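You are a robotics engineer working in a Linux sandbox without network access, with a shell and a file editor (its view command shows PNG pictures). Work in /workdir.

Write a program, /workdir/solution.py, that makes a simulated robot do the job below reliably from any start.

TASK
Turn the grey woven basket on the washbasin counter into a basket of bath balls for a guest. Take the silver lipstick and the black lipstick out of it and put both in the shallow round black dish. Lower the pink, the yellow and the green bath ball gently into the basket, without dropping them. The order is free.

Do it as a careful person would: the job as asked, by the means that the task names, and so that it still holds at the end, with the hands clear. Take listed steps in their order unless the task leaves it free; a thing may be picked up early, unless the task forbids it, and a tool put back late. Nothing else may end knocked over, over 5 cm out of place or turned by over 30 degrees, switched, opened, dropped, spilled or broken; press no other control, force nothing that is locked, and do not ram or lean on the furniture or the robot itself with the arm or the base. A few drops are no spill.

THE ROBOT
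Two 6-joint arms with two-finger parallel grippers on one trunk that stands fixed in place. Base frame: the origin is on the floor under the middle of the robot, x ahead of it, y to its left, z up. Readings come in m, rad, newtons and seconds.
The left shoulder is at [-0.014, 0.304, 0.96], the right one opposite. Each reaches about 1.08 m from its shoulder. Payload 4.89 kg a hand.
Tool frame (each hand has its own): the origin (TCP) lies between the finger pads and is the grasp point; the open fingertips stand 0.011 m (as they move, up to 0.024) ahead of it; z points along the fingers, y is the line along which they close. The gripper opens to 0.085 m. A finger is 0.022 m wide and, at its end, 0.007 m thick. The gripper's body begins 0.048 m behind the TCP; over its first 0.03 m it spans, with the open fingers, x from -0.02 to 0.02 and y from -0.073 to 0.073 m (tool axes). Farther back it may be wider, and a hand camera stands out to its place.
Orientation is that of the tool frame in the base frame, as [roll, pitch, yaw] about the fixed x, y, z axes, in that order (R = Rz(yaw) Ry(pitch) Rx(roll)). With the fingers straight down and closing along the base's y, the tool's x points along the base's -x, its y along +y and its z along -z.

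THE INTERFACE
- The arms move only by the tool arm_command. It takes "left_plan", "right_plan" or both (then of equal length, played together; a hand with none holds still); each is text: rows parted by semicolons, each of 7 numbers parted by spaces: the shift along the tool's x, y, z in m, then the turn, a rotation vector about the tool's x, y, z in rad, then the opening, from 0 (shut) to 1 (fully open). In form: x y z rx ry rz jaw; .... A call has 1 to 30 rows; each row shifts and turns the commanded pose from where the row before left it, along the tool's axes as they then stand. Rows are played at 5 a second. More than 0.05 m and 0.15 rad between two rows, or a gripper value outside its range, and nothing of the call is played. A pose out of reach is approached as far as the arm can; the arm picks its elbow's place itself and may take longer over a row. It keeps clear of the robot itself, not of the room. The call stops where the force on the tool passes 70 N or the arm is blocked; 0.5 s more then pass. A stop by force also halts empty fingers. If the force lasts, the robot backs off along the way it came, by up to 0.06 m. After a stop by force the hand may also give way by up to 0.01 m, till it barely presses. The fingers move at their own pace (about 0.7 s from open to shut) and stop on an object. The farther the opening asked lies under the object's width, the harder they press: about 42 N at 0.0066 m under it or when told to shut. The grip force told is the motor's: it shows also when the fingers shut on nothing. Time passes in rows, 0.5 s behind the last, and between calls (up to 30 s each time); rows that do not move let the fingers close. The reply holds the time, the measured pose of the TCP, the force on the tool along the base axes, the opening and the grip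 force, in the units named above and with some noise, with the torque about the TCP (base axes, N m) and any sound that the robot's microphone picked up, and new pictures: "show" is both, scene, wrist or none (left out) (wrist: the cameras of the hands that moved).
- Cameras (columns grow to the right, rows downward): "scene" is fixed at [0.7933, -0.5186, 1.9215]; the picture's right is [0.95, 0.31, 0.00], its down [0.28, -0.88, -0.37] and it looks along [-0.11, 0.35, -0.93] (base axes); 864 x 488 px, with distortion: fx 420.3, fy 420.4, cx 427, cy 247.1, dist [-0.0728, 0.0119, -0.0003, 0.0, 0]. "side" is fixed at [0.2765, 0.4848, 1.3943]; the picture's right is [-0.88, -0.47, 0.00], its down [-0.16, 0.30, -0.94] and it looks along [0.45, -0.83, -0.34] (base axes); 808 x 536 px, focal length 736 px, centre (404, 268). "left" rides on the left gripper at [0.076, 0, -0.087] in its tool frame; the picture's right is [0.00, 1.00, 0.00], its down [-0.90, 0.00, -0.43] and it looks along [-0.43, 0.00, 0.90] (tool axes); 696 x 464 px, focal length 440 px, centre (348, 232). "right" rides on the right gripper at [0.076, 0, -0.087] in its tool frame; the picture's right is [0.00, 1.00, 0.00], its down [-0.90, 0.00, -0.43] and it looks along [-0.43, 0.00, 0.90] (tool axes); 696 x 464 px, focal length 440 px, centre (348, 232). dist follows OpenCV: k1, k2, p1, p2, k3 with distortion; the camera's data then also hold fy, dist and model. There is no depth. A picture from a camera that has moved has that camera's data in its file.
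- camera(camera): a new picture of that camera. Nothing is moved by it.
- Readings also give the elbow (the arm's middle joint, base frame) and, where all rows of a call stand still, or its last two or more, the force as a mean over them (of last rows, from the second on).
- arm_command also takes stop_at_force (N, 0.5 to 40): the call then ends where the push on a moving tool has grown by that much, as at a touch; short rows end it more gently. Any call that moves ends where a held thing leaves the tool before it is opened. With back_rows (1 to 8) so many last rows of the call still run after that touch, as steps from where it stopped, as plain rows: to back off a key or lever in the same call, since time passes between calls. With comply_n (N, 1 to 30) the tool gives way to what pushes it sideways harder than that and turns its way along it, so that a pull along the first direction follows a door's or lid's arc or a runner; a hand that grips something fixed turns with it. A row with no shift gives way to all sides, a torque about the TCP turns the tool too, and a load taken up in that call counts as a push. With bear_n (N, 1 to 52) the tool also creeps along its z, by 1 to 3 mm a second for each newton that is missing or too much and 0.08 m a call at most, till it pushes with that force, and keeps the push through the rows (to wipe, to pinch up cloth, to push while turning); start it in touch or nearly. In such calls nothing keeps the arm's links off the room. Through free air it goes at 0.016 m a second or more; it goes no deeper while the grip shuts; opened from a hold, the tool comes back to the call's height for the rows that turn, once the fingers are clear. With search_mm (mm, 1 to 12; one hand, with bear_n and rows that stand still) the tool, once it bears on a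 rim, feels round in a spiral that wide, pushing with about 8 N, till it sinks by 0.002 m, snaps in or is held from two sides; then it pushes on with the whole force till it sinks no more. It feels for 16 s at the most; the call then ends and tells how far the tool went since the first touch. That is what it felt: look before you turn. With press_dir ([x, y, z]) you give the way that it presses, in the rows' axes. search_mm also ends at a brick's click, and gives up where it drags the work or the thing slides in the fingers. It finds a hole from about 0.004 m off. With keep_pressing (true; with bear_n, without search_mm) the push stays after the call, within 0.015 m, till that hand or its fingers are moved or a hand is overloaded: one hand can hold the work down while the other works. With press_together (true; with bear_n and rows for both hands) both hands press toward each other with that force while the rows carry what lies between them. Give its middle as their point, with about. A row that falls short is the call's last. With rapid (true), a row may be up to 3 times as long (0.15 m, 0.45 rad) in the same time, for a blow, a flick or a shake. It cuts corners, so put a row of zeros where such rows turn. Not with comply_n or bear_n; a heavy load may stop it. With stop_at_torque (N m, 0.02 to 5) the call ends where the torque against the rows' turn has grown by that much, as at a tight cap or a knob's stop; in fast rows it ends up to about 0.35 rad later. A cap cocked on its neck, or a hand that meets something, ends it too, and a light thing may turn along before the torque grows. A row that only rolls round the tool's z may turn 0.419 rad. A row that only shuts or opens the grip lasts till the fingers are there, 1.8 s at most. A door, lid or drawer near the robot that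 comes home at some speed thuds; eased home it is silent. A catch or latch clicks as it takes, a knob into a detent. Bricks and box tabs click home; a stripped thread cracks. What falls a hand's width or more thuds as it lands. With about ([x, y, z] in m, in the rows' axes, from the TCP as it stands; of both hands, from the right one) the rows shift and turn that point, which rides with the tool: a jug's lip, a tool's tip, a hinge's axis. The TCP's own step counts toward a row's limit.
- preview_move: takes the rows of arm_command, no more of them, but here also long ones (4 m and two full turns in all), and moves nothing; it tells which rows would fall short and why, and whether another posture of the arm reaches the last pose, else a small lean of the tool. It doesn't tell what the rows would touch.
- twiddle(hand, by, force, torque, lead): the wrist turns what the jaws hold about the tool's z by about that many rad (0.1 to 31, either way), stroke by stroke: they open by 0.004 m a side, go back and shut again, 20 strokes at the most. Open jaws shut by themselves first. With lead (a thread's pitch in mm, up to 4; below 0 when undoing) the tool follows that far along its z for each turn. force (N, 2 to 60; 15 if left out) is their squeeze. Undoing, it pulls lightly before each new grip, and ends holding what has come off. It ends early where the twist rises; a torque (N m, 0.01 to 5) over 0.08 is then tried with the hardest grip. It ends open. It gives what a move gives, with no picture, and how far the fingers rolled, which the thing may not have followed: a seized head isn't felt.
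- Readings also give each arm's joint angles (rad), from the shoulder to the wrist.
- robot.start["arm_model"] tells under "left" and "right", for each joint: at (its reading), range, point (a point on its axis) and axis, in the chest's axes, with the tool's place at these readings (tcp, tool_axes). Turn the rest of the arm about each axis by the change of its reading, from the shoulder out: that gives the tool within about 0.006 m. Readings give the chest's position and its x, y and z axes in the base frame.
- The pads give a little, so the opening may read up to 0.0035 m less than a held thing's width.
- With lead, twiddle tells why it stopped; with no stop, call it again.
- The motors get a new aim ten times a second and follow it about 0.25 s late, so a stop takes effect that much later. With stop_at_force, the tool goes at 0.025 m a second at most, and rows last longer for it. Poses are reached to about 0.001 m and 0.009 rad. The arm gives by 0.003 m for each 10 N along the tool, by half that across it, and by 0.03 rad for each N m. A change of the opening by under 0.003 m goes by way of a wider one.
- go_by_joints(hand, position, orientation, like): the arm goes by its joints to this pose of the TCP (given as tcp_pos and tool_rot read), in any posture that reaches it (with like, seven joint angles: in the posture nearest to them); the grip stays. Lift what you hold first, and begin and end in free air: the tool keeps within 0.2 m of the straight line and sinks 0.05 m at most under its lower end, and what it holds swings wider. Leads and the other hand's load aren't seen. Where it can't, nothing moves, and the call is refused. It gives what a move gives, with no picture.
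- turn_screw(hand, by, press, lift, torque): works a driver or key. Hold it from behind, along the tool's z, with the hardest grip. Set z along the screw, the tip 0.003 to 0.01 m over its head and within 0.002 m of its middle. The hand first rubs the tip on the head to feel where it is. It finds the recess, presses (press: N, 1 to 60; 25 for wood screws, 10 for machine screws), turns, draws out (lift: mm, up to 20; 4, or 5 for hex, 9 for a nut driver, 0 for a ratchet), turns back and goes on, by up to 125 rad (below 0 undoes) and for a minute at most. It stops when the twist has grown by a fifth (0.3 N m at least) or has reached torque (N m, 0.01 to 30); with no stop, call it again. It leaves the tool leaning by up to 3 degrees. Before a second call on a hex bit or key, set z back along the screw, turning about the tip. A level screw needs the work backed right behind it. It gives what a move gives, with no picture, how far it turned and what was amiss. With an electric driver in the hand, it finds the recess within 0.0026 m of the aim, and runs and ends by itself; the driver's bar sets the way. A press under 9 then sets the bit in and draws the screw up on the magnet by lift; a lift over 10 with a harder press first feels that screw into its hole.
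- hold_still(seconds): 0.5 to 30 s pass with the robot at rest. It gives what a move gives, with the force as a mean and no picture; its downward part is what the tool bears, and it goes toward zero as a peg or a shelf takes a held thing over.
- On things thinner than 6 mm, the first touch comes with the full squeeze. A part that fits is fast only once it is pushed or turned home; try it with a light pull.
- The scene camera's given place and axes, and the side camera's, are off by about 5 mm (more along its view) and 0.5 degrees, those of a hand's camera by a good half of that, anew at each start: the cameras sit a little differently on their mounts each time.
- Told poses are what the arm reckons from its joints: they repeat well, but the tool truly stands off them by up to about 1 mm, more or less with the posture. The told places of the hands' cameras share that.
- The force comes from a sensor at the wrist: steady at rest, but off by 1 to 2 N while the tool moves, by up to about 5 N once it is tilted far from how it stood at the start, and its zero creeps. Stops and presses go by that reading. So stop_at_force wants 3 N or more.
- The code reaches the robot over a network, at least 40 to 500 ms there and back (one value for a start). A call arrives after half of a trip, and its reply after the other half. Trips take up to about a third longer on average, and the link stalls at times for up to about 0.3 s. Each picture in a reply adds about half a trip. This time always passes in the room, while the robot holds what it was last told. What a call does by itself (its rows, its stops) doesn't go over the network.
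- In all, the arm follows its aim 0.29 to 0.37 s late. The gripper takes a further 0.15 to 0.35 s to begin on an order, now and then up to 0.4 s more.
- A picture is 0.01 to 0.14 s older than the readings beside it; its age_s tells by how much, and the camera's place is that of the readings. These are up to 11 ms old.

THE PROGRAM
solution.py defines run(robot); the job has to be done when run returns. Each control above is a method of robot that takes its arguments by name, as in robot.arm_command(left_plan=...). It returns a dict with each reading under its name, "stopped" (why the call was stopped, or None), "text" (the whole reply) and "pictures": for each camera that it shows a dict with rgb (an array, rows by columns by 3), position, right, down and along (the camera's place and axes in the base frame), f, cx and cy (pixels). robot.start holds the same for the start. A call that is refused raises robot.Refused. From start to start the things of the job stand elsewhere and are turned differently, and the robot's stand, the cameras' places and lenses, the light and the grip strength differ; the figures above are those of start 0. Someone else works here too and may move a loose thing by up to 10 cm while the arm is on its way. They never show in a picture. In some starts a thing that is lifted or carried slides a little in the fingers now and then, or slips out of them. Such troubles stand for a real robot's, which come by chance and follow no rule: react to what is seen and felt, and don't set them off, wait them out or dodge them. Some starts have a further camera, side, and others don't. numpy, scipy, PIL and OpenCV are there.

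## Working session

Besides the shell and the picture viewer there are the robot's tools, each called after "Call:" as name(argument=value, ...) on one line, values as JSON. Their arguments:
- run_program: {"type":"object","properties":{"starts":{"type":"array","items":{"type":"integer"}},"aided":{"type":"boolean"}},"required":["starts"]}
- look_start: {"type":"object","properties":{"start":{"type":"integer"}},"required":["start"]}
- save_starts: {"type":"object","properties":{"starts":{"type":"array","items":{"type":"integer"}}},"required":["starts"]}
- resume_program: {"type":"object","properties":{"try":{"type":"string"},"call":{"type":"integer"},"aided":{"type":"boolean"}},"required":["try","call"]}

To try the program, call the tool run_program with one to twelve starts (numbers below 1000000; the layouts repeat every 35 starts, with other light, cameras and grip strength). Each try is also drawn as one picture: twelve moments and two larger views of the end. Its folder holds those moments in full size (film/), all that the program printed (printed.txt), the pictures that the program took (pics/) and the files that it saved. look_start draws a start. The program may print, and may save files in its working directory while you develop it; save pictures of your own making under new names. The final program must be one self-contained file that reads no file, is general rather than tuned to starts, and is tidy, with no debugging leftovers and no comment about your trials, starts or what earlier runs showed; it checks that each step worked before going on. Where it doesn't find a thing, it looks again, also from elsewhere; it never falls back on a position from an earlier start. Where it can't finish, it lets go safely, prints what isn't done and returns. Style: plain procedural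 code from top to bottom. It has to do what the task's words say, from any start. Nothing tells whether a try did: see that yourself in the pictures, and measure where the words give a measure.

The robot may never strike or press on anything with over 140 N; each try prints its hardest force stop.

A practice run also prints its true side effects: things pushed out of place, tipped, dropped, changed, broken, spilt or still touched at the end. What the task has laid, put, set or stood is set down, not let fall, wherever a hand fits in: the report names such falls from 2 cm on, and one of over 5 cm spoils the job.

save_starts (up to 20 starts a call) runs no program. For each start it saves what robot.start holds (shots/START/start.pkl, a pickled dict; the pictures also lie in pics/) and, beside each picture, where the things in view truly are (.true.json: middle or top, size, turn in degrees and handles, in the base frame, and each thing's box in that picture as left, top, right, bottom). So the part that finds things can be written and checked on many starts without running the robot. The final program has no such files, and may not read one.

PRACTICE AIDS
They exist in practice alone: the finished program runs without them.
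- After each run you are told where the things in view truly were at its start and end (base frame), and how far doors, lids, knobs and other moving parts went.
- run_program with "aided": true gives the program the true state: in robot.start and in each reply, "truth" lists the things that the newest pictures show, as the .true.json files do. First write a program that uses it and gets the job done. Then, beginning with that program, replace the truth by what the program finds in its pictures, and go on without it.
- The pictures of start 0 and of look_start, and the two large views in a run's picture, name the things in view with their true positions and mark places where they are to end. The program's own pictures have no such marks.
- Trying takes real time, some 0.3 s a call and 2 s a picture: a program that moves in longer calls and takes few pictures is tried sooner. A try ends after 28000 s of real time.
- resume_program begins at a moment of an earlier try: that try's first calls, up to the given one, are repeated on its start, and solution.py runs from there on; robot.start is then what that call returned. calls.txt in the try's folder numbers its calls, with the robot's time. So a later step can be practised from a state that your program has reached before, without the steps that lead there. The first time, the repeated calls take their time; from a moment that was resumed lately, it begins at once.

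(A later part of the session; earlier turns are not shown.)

Call:
run_program(starts=[1001,1008,1016,1023,1012,1019,1027,1034,1042,1049,1053,1060])

```text
start 1001: the program ran to its end; ended at 241 s after 131 calls; force stops 0; side effects: none; picture: runs/023_start1001/film.png
truly, at the start (base frame, m): lipstick middle [0.572, -0.555, 0.887], turned 152.0 degrees; ring dish middle [0.708, -0.649, 0.912], turned -135.0 degrees; lipstick middle [0.575, -0.502, 0.887], turned 152.0 degrees; bath fizzer middle [0.586, -0.375, 0.874], turned -140.0 degrees; woven basket middle [0.596, -0.544, 0.894], turned 142.0 degrees; bath fizzer middle [0.539, -0.303, 0.874], turned 38.0 degrees; bath fizzer middle [0.474, -0.46, 0.874], turned -135.0 degrees; spray trigger middle [0.639, -0.273, 1.238], turned to -0.0 degrees (shut 0.0, open 22.0); room spray bottle middle [0.627, -0.298, 1.179], turned 155.0 degrees; scent refill box middle [0.667, -0.344, 1.169], turned -129.0 degrees; green purge knob middle [0.739, -0.094, 1.352], turned to 0.0 degrees (shut 0.0, open 90.0); candle glass middle [0.711, -0.205, 1.117], turned -135.0 degrees; first aid tin lid middle [0.764, -0.102, 1.155], turned to -0.0 degrees (shut 0.0, open 100.0); first aid tin middle [0.764, -0.102, 1.111], turned -135.0 degrees; heater stop valve middle [0.749, -0.153, 1.378], turned to 90.0 degrees (shut 0.0, open 90.0); lipstick cap middle [0.575, -0.502, 0.904], turned 152.0 degrees
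truly, at the end (base frame, m): lipstick middle [0.697, -0.631, 0.888], turned -175.0 degrees; ring dish middle [0.708, -0.649, 0.912], turned -135.0 degrees; lipstick middle [0.69, -0.659, 0.888], turned 120.0 degrees; bath fizzer middle [0.569, -0.544, 0.878], turned -91.0 degrees; woven basket middle [0.596, -0.546, 0.894], turned 142.0 degrees; bath fizzer middle [0.624, -0.531, 0.887], turned 17.0 degrees; bath fizzer middle [0.604, -0.585, 0.878], turned -168.0 degrees; spray trigger middle [0.639, -0.273, 1.238], turned to -0.0 degrees (shut 0.0, open 22.0); room spray bottle middle [0.627, -0.298, 1.179], turned 155.0 degrees; scent refill box middle [0.667, -0.344, 1.169], turned -129.0 degrees; green purge knob middle [0.739, -0.094, 1.352], turned to 0.0 degrees (shut 0.0, open 90.0); candle glass middle [0.711, -0.205, 1.117], turned -135.0 degrees; first aid tin lid middle [0.764, -0.102, 1.155], turned to -0.0 degrees (shut 0.0, open 100.0); first aid tin middle [0.764, -0.102, 1.111], turned -135.0 degrees; heater stop valve middle [0.749, -0.153, 1.378], turned to 90.0 degrees (shut 0.0, open 90.0)
truly, parts that move: spray trigger turns from 0 (shut) to 22 (open) degrees: -0 at the start, -0 to -0 on the way, -0 at the end; green purge knob turns from 0 (shut) to 90 (open) degrees: 0 at the start, 0 to 0 on the way, 0 at the end; first aid tin lid turns from 0 (shut) to 100 (open) degrees: -0 at the start, -0 to -0 on the way, -0 at the end; heater stop valve turns from 0 (shut) to 90 (open) degrees: 90 at the start, 90 to 90 on the way, 90 at the end; soap dispenser pump slides from 0 (shut) to 14 (open) mm: -0 at the start, -0 to -0 on the way, -0 at the end
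Done: the lipsticks are in the dish, the balls in the basket.

start 1008: the program ran to its end; ended at 545 s after 266 calls; force stops 0; side effects: none; picture: runs/023_start1008/film.png
truly, at the start (base frame, m): lipstick middle [0.824, 0.248, 0.887], turned -80.0 degrees; ring dish middle [0.96, 0.241, 0.912], turned -90.0 degrees; bath fizzer middle [0.634, 0.364, 0.874], turned -73.0 degrees; woven basket middle [0.8, 0.26, 0.894], turned -90.0 degrees; bath fizzer middle [0.668, 0.28, 0.874], turned -80.0 degrees; bath fizzer middle [0.689, 0.184, 0.874], turned -16.0 degrees; spray trigger middle [0.645, 0.458, 1.238], turned to -0.0 degrees (shut 0.0, open 22.0); room spray bottle middle [0.654, 0.433, 1.179], turned -160.0 degrees; scent refill box middle [0.715, 0.428, 1.169], turned -84.0 degrees; candle glass middle [0.648, 0.558, 1.117], turned -90.0 degrees; first aid tin lid middle [0.612, 0.668, 1.155], turned to -0.0 degrees (shut 0.0, open 100.0); heater stop valve middle [0.638, 0.621, 1.378], turned to 90.0 degrees (shut 0.0, open 90.0); first aid tin middle [0.612, 0.668, 1.111], turned -90.0 degrees
truly, at the end (base frame, m): ring dish middle [0.962, 0.233, 0.912], turned -87.0 degrees; bath fizzer middle [0.744, 0.231, 0.892], turned -175.0 degrees; woven basket middle [0.763, 0.249, 0.894], turned -93.0 degrees; bath fizzer middle [0.787, 0.225, 0.878], turned 5.0 degrees; bath fizzer middle [0.743, 0.285, 0.878], turned 9.0 degrees; spray trigger middle [0.645, 0.458, 1.238], turned to -0.0 degrees (shut 0.0, open 22.0); room spray bottle middle [0.654, 0.433, 1.179], turned -160.0 degrees; scent refill box middle [0.715, 0.428, 1.169], turned -84.0 degrees; candle glass middle [0.648, 0.558, 1.117], turned -90.0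 degrees; first aid tin lid middle [0.612, 0.668, 1.155], turned to -0.0 degrees (shut 0.0, open 100.0); heater stop valve middle [0.638, 0.621, 1.378], turned to 90.0 degrees (shut 0.0, open 90.0); first aid tin middle [0.612, 0.668, 1.111], turned -90.0 degrees
truly, parts that move: spray trigger turns from 0 (shut) to 22 (open) degrees: -0 at the start, -0 to -0 on the way, -0 at the end; first aid tin lid turns from 0 (shut) to 100 (open) degrees: -0 at the start, -0 to -0 on the way, -0 at the end; heater stop valve turns from 0 (shut) to 90 (open) degrees: 90 at the start, 90 to 90 on the way, 90 at the end; soap dispenser pump slides from 0 (shut) to 14 (open) mm: -0 at the start, -0 to -0 on the way, -0 at the end
Setback: the dish has moved
Setback: no clear pose to set the lipstick down
Done: the lipsticks are in the dish, the balls in the basket.

start 1016: the program ran to its end; ended at 350 s after 153 calls; force stops 0; side effects: none; picture: runs/023_start1016/film.png
truly, at the start (base frame, m): lipstick middle [0.808, -0.322, 0.887], turned -112.0 degrees; ring dish middle [0.92, -0.437, 0.912], turned -135.0 degrees; bath fizzer middle [0.745, -0.102, 0.874], turned -93.0 degrees; woven basket middle [0.794, -0.299, 0.894], turned -122.0 degrees; bath fizzer middle [0.694, -0.165, 0.874], turned -135.0 degrees; bath fizzer middle [0.686, -0.247, 0.874], turned -135.0 degrees; room spray bottle middle [0.839, -0.086, 1.179], turned 155.0 degrees; spray trigger middle [0.851, -0.061, 1.238], turned to -0.0 degrees (shut 0.0, open 22.0); scent refill box middle [0.879, -0.132, 1.169], turned -129.0 degrees
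truly, at the end (base frame, m): lipstick middle [0.91, -0.421, 0.888], turned -117.0 degrees; ring dish middle [0.92, -0.437, 0.912], turned -135.0 degrees; lipstick middle [0.902, -0.448, 0.888], turned -72.0 degrees; bath fizzer middle [0.779, -0.274, 0.887], turned 19.0 degrees; woven basket middle [0.793, -0.3, 0.894], turned -122.0 degrees; bath fizzer middle [0.833, -0.284, 0.878], turned -146.0 degrees; bath fizzer middle [0.794, -0.324, 0.878], turned 140.0 degrees; room spray bottle middle [0.839, -0.086, 1.179], turned 155.0 degrees; spray trigger middle [0.851, -0.061, 1.238], turned to -0.0 degrees (shut 0.0, open 22.0); scent refill box middle [0.879, -0.132, 1.169], turned -129.0 degrees
truly, parts that move: spray trigger turns from 0 (shut) to 22 (open) degrees: -0 at the start, -0 to -0 on the way, -0 at the end; soap dispenser pump slides from 0 (shut) to 14 (open) mm: -0 at the start, -0 to -0 on the way, -0 at the end; first aid tin lid turns from 0 (shut) to 100 (open) degrees: -0 at the start, -0 to -0 on the way, -0 at the end
Setback: the ball could not be lowered nearer than 73 mm to the basket's floor
Done: the lipsticks are in the dish, the balls in the basket.

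start 1023: the program ran to its end; ended at 310 s after 158 calls; force stops 0; side effects: none; picture: runs/023_start1023/film.png
truly, at the start (base frame, m): lipstick middle [0.829, -0.336, 0.887], turned -125.0 degrees; ring dish middle [0.92, -0.437, 0.912], turned -135.0 degrees; bath fizzer middle [0.742, -0.104, 0.874], turned 47.0 degrees; woven basket middle [0.82, -0.311, 0.894], turned -135.0 degrees; bath fizzer middle [0.736, -0.201, 0.874], turned -44.0 degrees; bath fizzer middle [0.69, -0.264, 0.874], turned 67.0 degrees; lipstick cap middle [0.776, -0.327, 0.904], turned -125.0 degrees; basin tap lever middle [0.707, -0.698, 0.953], turned to -0.0 degrees (shut 0.0, open 25.0); lipstick cap middle [0.829, -0.336, 0.904], turned -125.0 degrees
truly, at the end (base frame, m): lipstick middle [0.913, -0.42, 0.888], turned 65.0 degrees; ring dish middle [0.92, -0.437, 0.912], turned -135.0 degrees; lipstick middle [0.903, -0.449, 0.888], turned -70.0 degrees; bath fizzer middle [0.795, -0.301, 0.887], turned 159.0 degrees; woven basket middle [0.821, -0.313, 0.894], turned -135.0 degrees; bath fizzer middle [0.849, -0.307, 0.878], turned -19.0 degrees; bath fizzer middle [0.818, -0.352, 0.878], turned 61.0 degrees; basin tap lever middle [0.707, -0.698, 0.953], turned to -0.0 degrees (shut 0.0, open 25.0)
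truly, parts that move: basin tap lever turns from 0 (shut) to 25 (open) degrees: -0 at the start, -0 to -0 on the way, -0 at the end; soap dispenser pump slides from 0 (shut) to 14 (open) mm: -0 at the start, -0 to -0 on the way, -0 at the end; first aid tin lid turns from 0 (shut) to 100 (open) degrees: -0 at the start, -0 to -0 on the way, -0 at the end
Done: the lipsticks are in the dish, the balls in the basket.

start 1012: the program ran to its end; ended at 254 s after 127 calls; force stops 0; side effects: none; picture: runs/023_start1012/film.png
truly, at the start (base frame, m): lipstick middle [0.818, -0.356, 0.887], turned -118.0 degrees; ring dish middle [0.92, -0.437, 0.912], turned -135.0 degrees; lipstick middle [0.764, -0.353, 0.887], turned -118.0 degrees; bath fizzer middle [0.778, -0.141, 0.874], turned -135.0 degrees; woven basket middle [0.806, -0.332, 0.894], turned -128.0 degrees; bath fizzer middle [0.708, -0.167, 0.874], turned 145.0 degrees; bath fizzer middle [0.65, -0.233, 0.874], turned 107.0 degrees; basin tap lever middle [0.707, -0.698, 0.953], turned to -0.0 degrees (shut 0.0, open 25.0); basin tap heat collar middle [0.72, -0.711, 0.936], turned to 0.0 degrees (shut 45.0, open -45.0); soap dispenser pump middle [0.907, -0.566, 1.029], slid to -0.0 (shut 0.0, open 0.014); worn soap middle [0.782, -0.619, 0.883], turned -123.0 degrees; lipstick cap middle [0.764, -0.353, 0.904], turned -118.0 degrees; lipstick cap middle [0.818, -0.356, 0.904], turned -118.0 degrees; soap dispenser middle [0.916, -0.573, 0.925], turned -127.0 degrees
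truly, at the end (base frame, m): lipstick middle [0.906, -0.427, 0.888], turned -174.0 degrees; ring dish middle [0.92, -0.437, 0.912], turned -135.0 degrees; lipstick middle [0.933, -0.421, 0.888], turned -1.0 degrees; bath fizzer middle [0.785, -0.327, 0.878], turned -4.0 degrees; woven basket middle [0.806, -0.333, 0.894], turned -128.0 degrees; bath fizzer middle [0.836, -0.324, 0.878], turned 159.0 degrees; bath fizzer middle [0.804, -0.373, 0.878], turned 101.0 degrees; basin tap lever middle [0.707, -0.698, 0.953], turned to -0.0 degrees (shut 0.0, open 25.0); basin tap heat collar middle [0.72, -0.711, 0.936], turned to 0.0 degrees (shut 45.0, open -45.0); soap dispenser pump middle [0.907, -0.566, 1.029], slid to -0.0 (shut 0.0, open 0.014); worn soap middle [0.782, -0.619, 0.883], turned -123.0 degrees; soap dispenser middle [0.916, -0.573, 0.925], turned -127.0 degrees
truly, parts that move: basin tap lever turns from 0 (shut) to 25 (open) degrees: -0 at the start, -0 to -0 on the way, -0 at the end; basin tap heat collar turns from 45 (shut) to -45 (open) degrees: 0 at the start, 0 to 0 on the way, 0 at the end; soap dispenser pump slides from 0 (shut) to 14 (open) mm: -0 at the start, -0 to -0 on the way, -0 at the end; spray trigger turns from 0 (shut) to 22 (open) degrees: -0 at the start, -0 to -0 on the way, -0 at the end
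Done: the lipsticks are in the dish, the balls in the basket.

start 1019: the program ran to its end; ended at 306 s after 140 calls; force stops 0; side effects: none; picture: runs/023_start1019/film.png
truly, at the start (base frame, m): ring dish middle [0.92, -0.437, 0.912], turned -135.0 degrees; bath fizzer middle [0.759, -0.111, 0.874], turned 97.0 degrees; woven basket middle [0.836, -0.235, 0.894], turned 140.0 degrees; bath fizzer middle [0.727, -0.185, 0.874], turned -45.0 degrees; bath fizzer middle [0.67, -0.235, 0.874], turned -51.0 degrees; basin tap lever middle [0.707, -0.698, 0.953], turned to -0.0 degrees (shut 0.0, open 25.0)
truly, at the end (base frame, m): lipstick middle [0.909, -0.421, 0.888], turned 50.0 degrees; ring dish middle [0.92, -0.437, 0.912], turned -135.0 degrees; lipstick middle [0.941, -0.439, 0.888], turned -17.0 degrees; bath fizzer middle [0.785, -0.264, 0.878], turned 92.0 degrees; woven basket middle [0.808, -0.252, 0.894], turned 140.0 degrees; bath fizzer middle [0.838, -0.256, 0.878], turned -80.0 degrees; bath fizzer middle [0.798, -0.213, 0.878], turned -24.0 degrees; basin tap lever middle [0.707, -0.698, 0.953], turned to -0.0 degrees (shut 0.0, open 25.0)
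truly, parts that move: basin tap lever turns from 0 (shut) to 25 (open) degrees: -0 at the start, -0 to -0 on the way, -0 at the end; spray trigger turns from 0 (shut) to 22 (open) degrees: -0 at the start, -0 to -0 on the way, -0 at the end; soap dispenser pump slides from 0 (shut) to 14 (open) mm: -0 at the start, -0 to -0 on the way, -0 at the end; first aid tin lid turns from 0 (shut) to 100 (open) degrees: -0 at the start, -0 to -0 on the way, -0 at the end
Done: the lipsticks are in the dish, the balls in the basket.

start 1027: the program ran to its end; ended at 314 s after 152 calls; force stops 0; side effects: none; picture: runs/023_start1027/film.png
truly, at the start (base frame, m): lipstick middle [0.806, -0.282, 0.887], turned 51.0 degrees; ring dish middle [0.92, -0.437, 0.912], turned -135.0 degrees; lipstick middle [0.858, -0.295, 0.887], turned 51.0 degrees; bath fizzer middle [0.808, -0.158, 0.874], turned 111.0 degrees; woven basket middle [0.813, -0.308, 0.894], turned 41.0 degrees; bath fizzer middle [0.714, -0.177, 0.874], turned -135.0 degrees; bath fizzer middle [0.702, -0.272, 0.874], turned 75.0 degrees
truly, at the end (base frame, m): lipstick middle [0.92, -0.416, 0.888], turned -93.0 degrees; ring dish middle [0.92, -0.437, 0.912], turned -135.0 degrees; lipstick middle [0.901, -0.448, 0.888], turned -66.0 degrees; bath fizzer middle [0.816, -0.342, 0.878], turned 180.0 degrees; woven basket middle [0.814, -0.31, 0.894], turned 42.0 degrees; bath fizzer middle [0.772, -0.313, 0.878], turned -157.0 degrees; bath fizzer middle [0.817, -0.281, 0.878], turned 152.0 degrees
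truly, parts that move: spray trigger turns from 0 (shut) to 22 (open) degrees: -0 at the start, -0 to -0 on the way, -0 at the end; soap dispenser pump slides from 0 (shut) to 14 (open) mm: -0 at the start, -0 to -0 on the way, -0 at the end
Setback: the grip missed
Setback: the ball could not be lowered nearer than 21 mm to the basket's floor
Done: the lipsticks are in the dish, the balls in the basket.

start 1034: the program ran to its end; ended at 298 s after 134 calls; force stops 0; side effects: none; picture: runs/023_start1034/film.png
truly, at the start (base frame, m): lipstick middle [0.795, -0.279, 0.887], turned 44.0 degrees; ring dish middle [0.92, -0.437, 0.912], turned -135.0 degrees; lipstick middle [0.844, -0.299, 0.887], turned 44.0 degrees; bath fizzer middle [0.627, -0.209, 0.874], turned 54.0 degrees; woven basket middle [0.798, -0.306, 0.894], turned 34.0 degrees; bath fizzer middle [0.738, -0.107, 0.874], turned 117.0 degrees; bath fizzer middle [0.686, -0.247, 0.874], turned -135.0 degrees
truly, at the end (base frame, m): lipstick middle [0.91, -0.42, 0.888], turned -96.0 degrees; ring dish middle [0.92, -0.437, 0.912], turned -135.0 degrees; lipstick middle [0.938, -0.428, 0.888], turned -16.0 degrees; bath fizzer middle [0.783, -0.348, 0.878], turned 55.0 degrees; woven basket middle [0.798, -0.308, 0.894], turned 34.0 degrees; bath fizzer middle [0.77, -0.293, 0.886], turned -163.0 degrees; bath fizzer middle [0.823, -0.312, 0.878], turned -137.0 degrees
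truly, parts that move: soap dispenser pump slides from 0 (shut) to 14 (open) mm: -0 at the start, -0 to -0 on the way, -0 at the end; spray trigger turns from 0 (shut) to 22 (open) degrees: -0 at the start, -0 to -0 on the way, -0 at the end; left vanity door turns from 0 (shut) to 88 (open) degrees: 0 at the start, 0 to 0 on the way, 0 at the end
Done: the lipsticks are in the dish, the balls in the basket.

start 1042: the program ran to its end; ended at 368 s after 181 calls; force stops 0; side effects: none; picture: runs/023_start1042/film.png
truly, at the start (base frame, m): ring dish middle [0.905, -0.456, 0.912], turned -26.0 degrees; bath fizzer middle [0.82, -0.165, 0.874], turned -89.0 degrees; woven basket middle [0.811, -0.337, 0.894], turned -141.0 degrees; bath fizzer middle [0.763, -0.231, 0.874], turned -118.0 degrees; bath fizzer middle [0.67, -0.24, 0.874], turned -53.0 degrees; room spray bottle middle [0.875, -0.121, 1.179], turned 155.0 degrees; spray trigger middle [0.886, -0.096, 1.238], turned to -0.0 degrees (shut 0.0, open 22.0)
truly, at the end (base frame, m): lipstick middle [0.93, -0.414, 0.888], turned 176.0 degrees; ring dish middle [0.946, -0.425, 0.912], turned -29.0 degrees; lipstick middle [0.947, -0.443, 0.888], turned -39.0 degrees; bath fizzer middle [0.812, -0.315, 0.878], turned -35.0 degrees; woven basket middle [0.816, -0.338, 0.894], turned -142.0 degrees; bath fizzer middle [0.858, -0.337, 0.878], turned -102.0 degrees; bath fizzer middle [0.81, -0.365, 0.878], turned -38.0 degrees; room spray bottle middle [0.875, -0.121, 1.179], turned 155.0 degrees; spray trigger middle [0.886, -0.096, 1.238], turned to -0.0 degrees (shut 0.0, open 22.0)
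truly, parts that move: spray trigger turns from 0 (shut) to 22 (open) degrees: -0 at the start, -0 to -0 on the way, -0 at the end; soap dispenser pump slides from 0 (shut) to 14 (open) mm: -0 at the start, -0 to -0 on the way, -0 at the end; left vanity door turns from 0 (shut) to 88 (open) degrees: 0 at the start, 0 to 0 on the way, 0 at the end; first aid tin lid turns from 0 (shut) to 100 (open) degrees: -0 at the start, -0 to -0 on the way, -0 at the end
Setback: the fingers met something in the basket
Setback: the fingers met something in the basket
Setback: the ball could not be lowered nearer than 20 mm to the basket's floor
Done: the lipsticks are in the dish, the balls in the basket.

start 1049: the program ran to its end; ended at 253 s after 131 calls; force stops 0; side effects: none; picture: runs/023_start1049/film.png
truly, at the start (base frame, m): lipstick middle [0.398, -0.824, 0.887], turned -170.0 degrees; ring dish middle [0.391, -0.96, 0.912], turned 180.0 degrees; lipstick middle [0.368, -0.78, 0.887], turned -170.0 degrees; bath fizzer middle [0.5, -0.65, 0.874], turned 180.0 degrees; woven basket middle [0.41, -0.8, 0.894], turned 180.0 degrees; bath fizzer middle [0.43, -0.677, 0.874], turned 162.0 degrees; bath fizzer middle [0.401, -0.592, 0.874], turned -78.0 degrees; room spray bottle middle [0.583, -0.654, 1.179], turned 110.0 degrees; spray trigger middle [0.608, -0.645, 1.238], turned to -0.0 degrees (shut 0.0, open 22.0); scent refill box middle [0.578, -0.715, 1.169], turned -174.0 degrees; lipstick cap middle [0.368, -0.78, 0.904], turned -170.0 degrees; candle glass middle [0.708, -0.648, 1.117], turned 180.0 degrees
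truly, at the end (base frame, m): lipstick middle [0.391, -0.941, 0.888], turned -168.0 degrees; ring dish middle [0.391, -0.96, 0.912], turned 180.0 degrees; lipstick middle [0.413, -0.962, 0.888], turned 110.0 degrees; bath fizzer middle [0.396, -0.774, 0.878], turned 87.0 degrees; woven basket middle [0.408, -0.797, 0.894], turned 180.0 degrees; bath fizzer middle [0.431, -0.815, 0.878], turned 97.0 degrees; bath fizzer middle [0.378, -0.822, 0.878], turned -69.0 degrees; room spray bottle middle [0.583, -0.654, 1.179], turned 110.0 degrees; spray trigger middle [0.608, -0.645, 1.238], turned to -0.0 degrees (shut 0.0, open 22.0); scent refill box middle [0.578, -0.715, 1.169], turned -174.0 degrees; candle glass middle [0.708, -0.648, 1.117], turned 180.0 degrees
truly, parts that move: spray trigger turns from 0 (shut) to 22 (open) degrees: -0 at the start, -0 to -0 on the way, -0 at the end; soap dispenser pump slides from 0 (shut) to 14 (open) mm: -0 at the start, -0 to -0 on the way, -0 at the end
Done: the lipsticks are in the dish, the balls in the basket.

start 1053: the program ran to its end; ended at 318 s after 160 calls; force stops 0; side effects: none; picture: runs/023_start1053/film.png
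truly, at the start (base frame, m): lipstick middle [0.824, 0.048, 0.887], turned -80.0 degrees; ring dish middle [0.96, 0.041, 0.912], turned -90.0 degrees; lipstick middle [0.78, 0.018, 0.887], turned -80.0 degrees; bath fizzer middle [0.676, 0.064, 0.874], turned -130.0 degrees; woven basket middle [0.8, 0.06, 0.894], turned -90.0 degrees; bath fizzer middle [0.592, 0.08, 0.874], turned -103.0 degrees; bath fizzer middle [0.638, -0.011, 0.874], turned -5.0 degrees; room spray bottle middle [0.654, 0.233, 1.179], turned -160.0 degrees; scent refill box middle [0.715, 0.228, 1.169], turned -84.0 degrees; candle glass middle [0.648, 0.358, 1.117], turned -90.0 degrees; first aid tin lid middle [0.612, 0.468, 1.155], turned to -0.0 degrees (shut 0.0, open 100.0); first aid tin middle [0.612, 0.468, 1.111], turned -90.0 degrees
truly, at the end (base frame, m): lipstick middle [0.942, 0.041, 0.888], turned -55.0 degrees; ring dish middle [0.96, 0.041, 0.912], turned -90.0 degrees; lipstick middle [0.962, 0.062, 0.888], turned -58.0 degrees; bath fizzer middle [0.799, 0.029, 0.878], turned -156.0 degrees; woven basket middle [0.776, 0.047, 0.894], turned -90.0 degrees; bath fizzer middle [0.751, 0.014, 0.878], turned -113.0 degrees; bath fizzer middle [0.761, 0.07, 0.878], turned -31.0 degrees; room spray bottle middle [0.654, 0.233, 1.179], turned -160.0 degrees; scent refill box middle [0.715, 0.228, 1.169], turned -84.0 degrees; candle glass middle [0.648, 0.358, 1.117], turned -90.0 degrees; first aid tin lid middle [0.612, 0.468, 1.155], turned to -0.0 degrees (shut 0.0, open 100.0); first aid tin middle [0.612, 0.468, 1.111], turned -90.0 degrees
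truly, parts that move: first aid tin lid turns from 0 (shut) to 100 (open) degrees: -0 at the start, -0 to -0 on the way, -0 at the end; soap dispenser pump slides from 0 (shut) to 14 (open) mm: -0 at the start, -0 to -0 on the way, -0 at the end
Done: the lipsticks are in the dish, the balls in the basket.

start 1060: the program ran to its end; ended at 287 s after 145 calls; force stops 0; side effects: none; picture: runs/023_start1060/film.png
truly, at the start (base frame, m): lipstick middle [0.874, -0.102, 0.887], turned -80.0 degrees; ring dish middle [1.01, -0.109, 0.912], turned -90.0 degrees; lipstick middle [0.83, -0.132, 0.887], turned -80.0 degrees; bath fizzer middle [0.735, 0.018, 0.874], turned 42.0 degrees; woven basket middle [0.85, -0.09, 0.894], turned -90.0 degrees; bath fizzer middle [0.74, -0.063, 0.874], turned 13.0 degrees; bath fizzer middle [0.658, -0.105, 0.874], turned 117.0 degrees; first aid tin middle [0.662, 0.318, 1.111], turned -90.0 degrees; first aid tin lid middle [0.662, 0.318, 1.155], turned to -0.0 degrees (shut 0.0, open 100.0); candle glass middle [0.698, 0.208, 1.117], turned -90.0 degrees; toothpaste box middle [0.684, 0.414, 1.13], turned -87.0 degrees; eucalyptus lotion bottle middle [0.765, 0.302, 1.159], turned -70.0 degrees; room spray bottle middle [0.704, 0.083, 1.179], turned -160.0 degrees; eucalyptus lotion bottle cap middle [0.765, 0.302, 1.237], turned -70.0 degrees; toilet roll middle [0.65, 0.608, 1.126], turned 110.0 degrees; heater stop valve middle [0.688, 0.271, 1.378], turned to 90.0 degrees (shut 0.0, open 90.0)
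truly, at the end (base frame, m): lipstick middle [1.001, -0.126, 0.888], turned -35.0 degrees; ring dish middle [1.01, -0.109, 0.912], turned -90.0 degrees; lipstick middle [1.015, -0.087, 0.888], turned -82.0 degrees; bath fizzer middle [0.828, -0.074, 0.887], turned -57.0 degrees; woven basket middle [0.845, -0.089, 0.894], turned -89.0 degrees; bath fizzer middle [0.871, -0.054, 0.878], turned -14.0 degrees; bath fizzer middle [0.864, -0.114, 0.878], turned 74.0 degrees; first aid tin middle [0.662, 0.318, 1.111], turned -90.0 degrees; first aid tin lid middle [0.662, 0.318, 1.155], turned to -0.0 degrees (shut 0.0, open 100.0); candle glass middle [0.698, 0.208, 1.117], turned -90.0 degrees; toothpaste box middle [0.684, 0.414, 1.13], turned -87.0 degrees; eucalyptus lotion bottle middle [0.765, 0.302, 1.159], turned -70.0 degrees; room spray bottle middle [0.704, 0.083, 1.179], turned -160.0 degrees; eucalyptus lotion bottle cap middle [0.765, 0.302, 1.237], turned -70.0 degrees; toilet roll middle [0.65, 0.608, 1.126], turned 110.0 degrees; heater stop valve middle [0.688, 0.271, 1.378], turned to 90.0 degrees (shut 0.0, open 90.0)
truly, parts that move: first aid tin lid turns from 0 (shut) to 100 (open) degrees: -0 at the start, -0 to -0 on the way, -0 at the end; heater stop valve turns from 0 (shut) to 90 (open) degrees: 90 at the start, 90 to 90 on the way, 90 at the end; soap dispenser pump slides from 0 (shut) to 14 (open) mm: -0 at the start, -0 to -0 on the way, -0 at the end
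Done: the lipsticks are in the dish, the balls in the basket.
```

```bash
cd /workdir; cp solution.py final_v1.py; ls runs/023_start1008 runs/023_start1008/pics | head -70 | tr '\n' ' '
```

```text
runs/023_start1008: calls.txt film film.png pics printed.txt solution.py  runs/023_start1008/pics: 000_left.json 000_left.png 000_right.json 000_right.png 000_scene.json 000_scene.png 000_side.json 000_side.png 001_scene.json 001_scene.png 004_right.json 004_right.png 008_right.json 008_right.png 019_right.json 019_right.png 025_left.json 025_left.png 035_left.json 035_left.png 037_left.json 037_left.png 041_left.json 041_left.png 048_left.json 048_left.png 052_left.json 052_left.png 056_left.json 056_left.png 062_left.json 062_left.png 067_left.json 067_left.png 077_left.json 077_left.png 082_left.json 082_left.png 085_left.json 085_left.png 089_left.json 089_left.png 094_left.json 094_left.png 098_left.json 098_left.png 107_left.json 107_left.png 111_left.json 111_left.png 116_left.json 116_left.png 120_left.json 120_left.png 129_left.json 129_left.png 132_left.json 132_left.png 138_left.json 138_left.png 142_left.json 
```

View /workdir/runs/023_start1008/film.png

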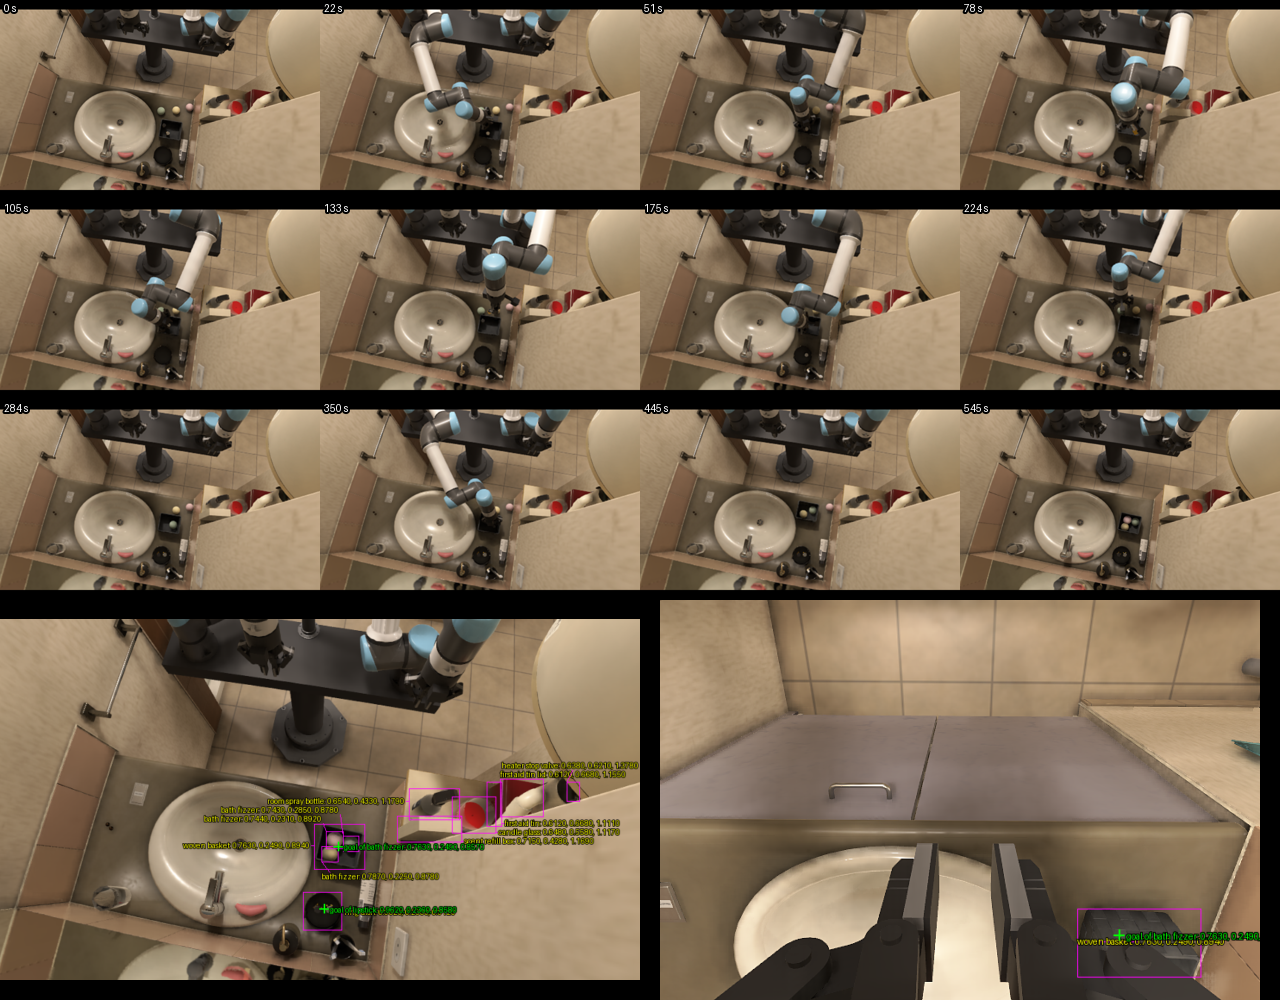

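```bash
cd /workdir; cat > pv.py <<'E'
"""pv.py RUN scale cols name.. : sheet of a run's own pictures -> v/pv.png"""
import sys,cv2,numpy as np,glob
run,scale,cols=sys.argv[1],float(sys.argv[2]),int(sys.argv[3]); ims=[]
for n in sys.argv[4:]:
    f=sorted(glob.glob(f'runs/{run}/pics/*[tf].png'))[int(n)] if n.startswith('-') else glob.glob(f'runs/{run}/pics/{int(n):03d}_*.png')[0]
    im=cv2.imread(f); im=(255*(im/255)**.75).astype(np.uint8); im=cv2.resize(im,(int(696*scale),int(464*scale)),interpolation=cv2.INTER_AREA); cv2.putText(im,f.split('/')[-1][:-4],(4,16),0,.55,(0,255,255),2); ims.append(im)
while len(ims)%cols: ims.append(0*ims[0])
cv2.imwrite('v/pv.png',np.vstack([np.hstack(ims[i:i+cols]) for i in range(0,len(ims),cols)]))
E
python pv.py 023_start1008 0.5 4 35 37 41 48 52 56 62 67 77 82 85 89 94 98 107 -1
```

```text
(no output)
```

View /workdir/v/pv.png

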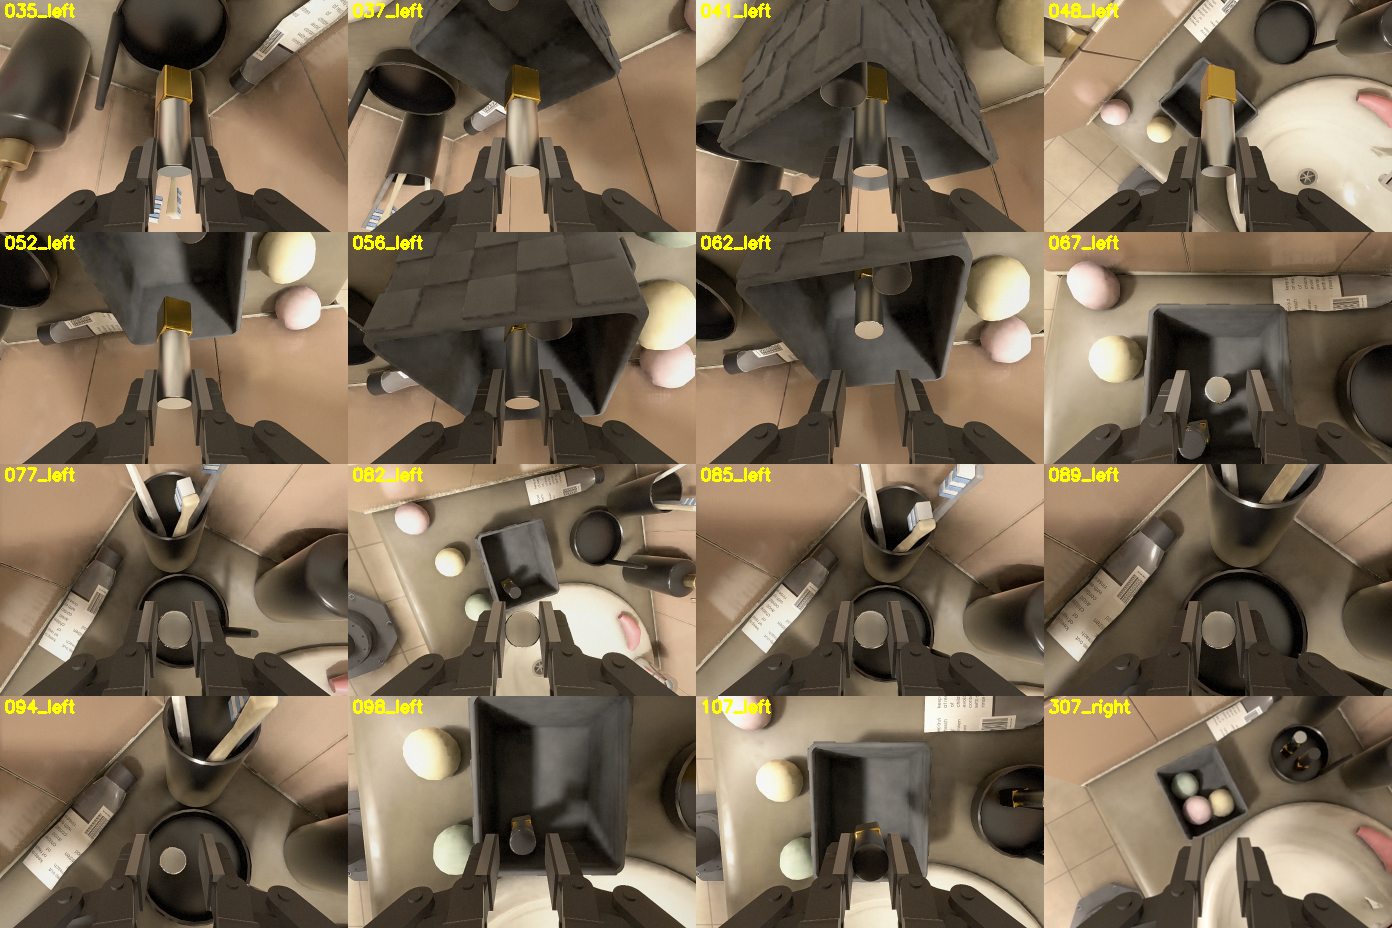

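```bash
cd /workdir; ls runs/023_start1016/pics/*.png | xargs -n1 basename | tr '\n' ' '; echo; ls runs/023_start1042/pics/*.png | xargs -n1 basename | tr '\n' ' '; echo; grep -n hold runs/023_start10{16,42,27}/calls.txt
```

```text
000_left.png 000_right.png 000_scene.png 000_side.png 001_scene.png 004_right.png 006_right.png 009_right.png 013_right.png 024_right.png 028_right.png 034_right.png 038_right.png 049_right.png 053_right.png 059_right.png 063_right.png 074_right.png 084_right.png 088_right.png 099_right.png 101_right.png 112_right.png 115_right.png 117_right.png 119_right.png 130_right.png 133_right.png 143_right.png 152_right.png 156_right.png 165_right.png 171_right.png 175_right.png 185_right.png 187_right.png 
000_left.png 000_right.png 000_scene.png 000_side.png 001_scene.png 004_right.png 006_right.png 009_right.png 013_right.png 024_right.png 026_right.png 030_right.png 036_right.png 040_right.png 050_right.png 054_right.png 060_right.png 066_right.png 076_right.png 080_right.png 086_right.png 089_right.png 099_right.png 109_right.png 112_right.png 123_right.png 125_right.png 132_right.png 135_right.png 138_right.png 145_right.png 148_right.png 158_right.png 161_right.png 170_right.png 179_right.png 183_right.png 192_right.png 202_right.png 204_right.png 214_right.png 216_right.png 
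runs/023_start1016/calls.txt:135:135 300.1 s hold_still
runs/023_start1042/calls.txt:103:103 202.5 s hold_still
runs/023_start1042/calls.txt:114:114 225.9 s hold_still
runs/023_start1042/calls.txt:163:163 325.4 s hold_still
runs/023_start1027/calls.txt:96:96 196.1 s hold_still
runs/023_start1027/calls.txt:134:134 277.6 s hold_still
```

```bash
cd /workdir; python pv.py 023_start1016 0.5 4 143 152 156 165 171 175 185 187; cp v/pv.png v/a.png; python pv.py 023_start1042 0.5 4 99 109 112 123 125 132 135 138 145 148 158 161 183 192 204 214; python -c "
import cv2,numpy as np
cv2.imwrite('/workdir/v/pv.png',np.vstack([cv2.imread('/workdir/v/a.png'),cv2.imread('/workdir/v/pv.png')]))"
```

```text
(no output)
```

View /workdir/v/pv.png

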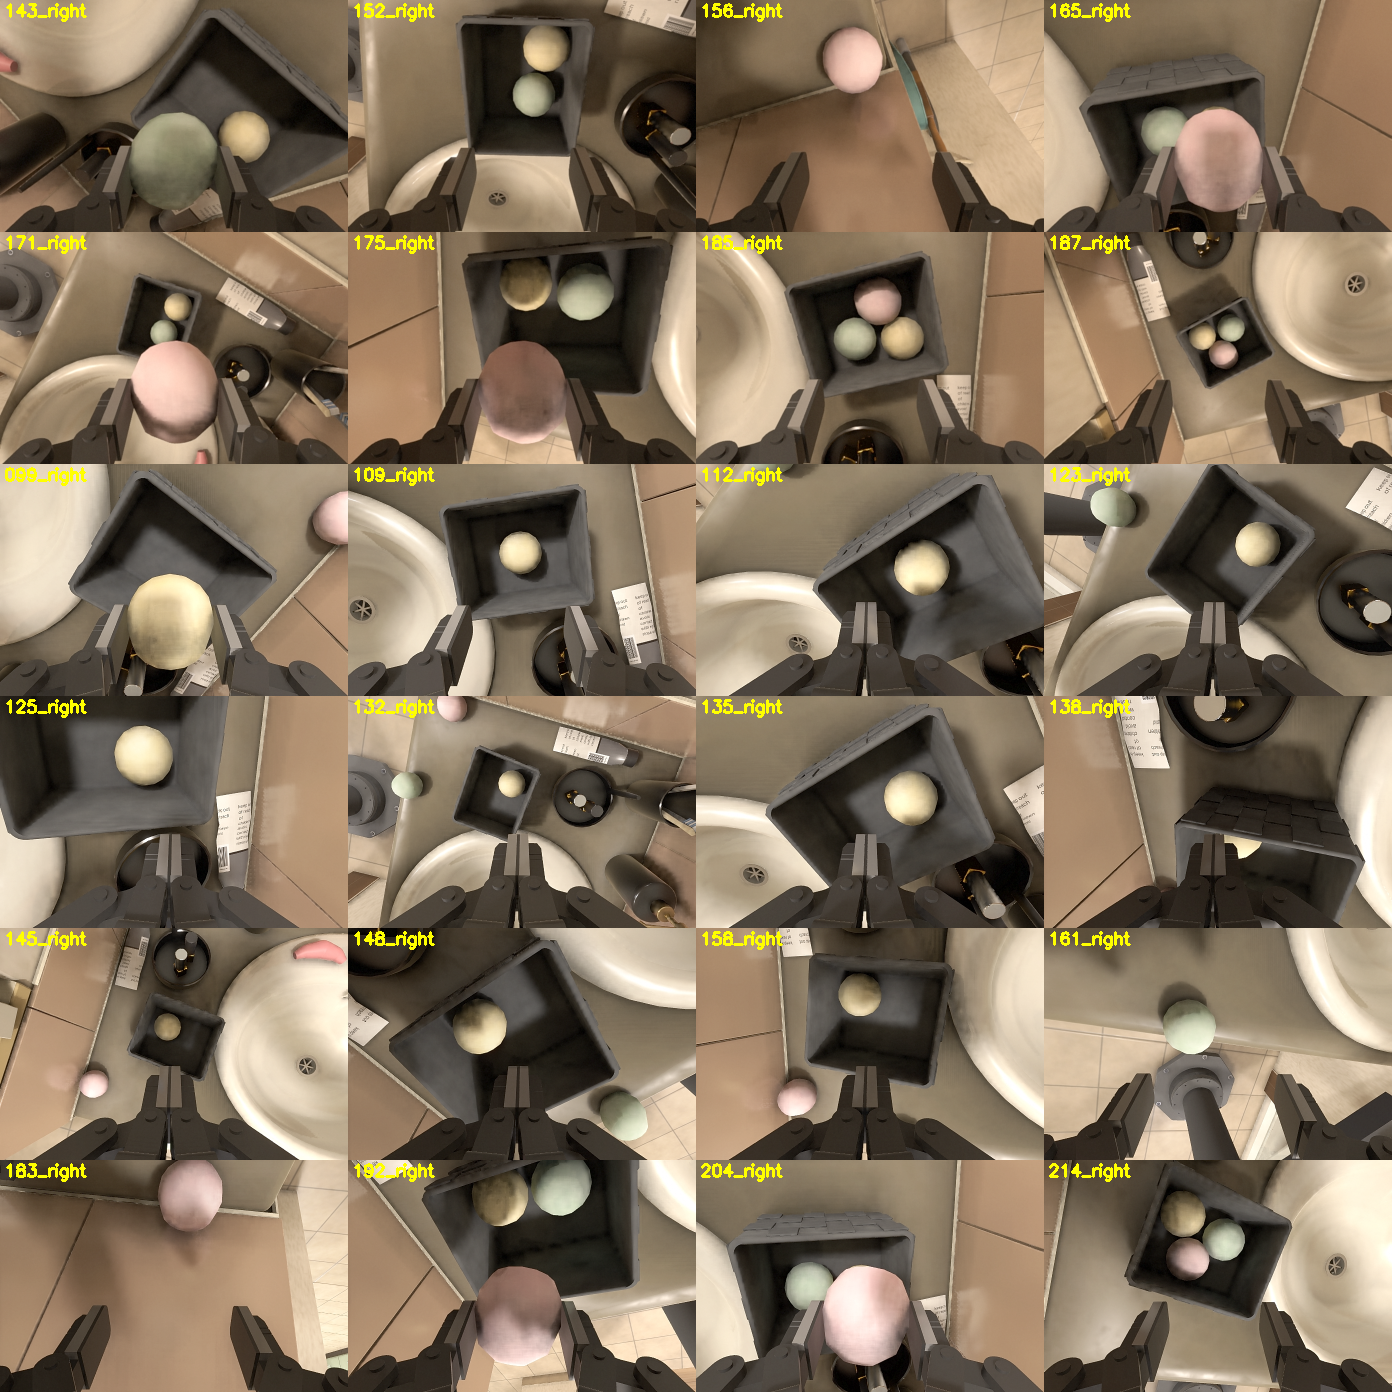

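```bash
cd /workdir && cmp solution.py final_v1.py && wc -l solution.py && python -m py_compile solution.py && grep -n -i -E "open\(|pickle|truth|imwrite|\.save|start [0-9]|trial|debug" solution.py; ls runs | tail -5; ls runs/023
```

```text
1666 solution.py
1134:            trial = SimpleNamespace(hand=hand, turns=turns[rows], lifts=wall_lifts()[rows])
1135:            kept.append(rows[np.isfinite(rate_releases(job, trial, lift_cost(trial.lifts) + off_middle())[2])])
023_start1034
023_start1042
023_start1049
023_start1053
023_start1060ls: cannot access 'runs/023': No such file or directory
```

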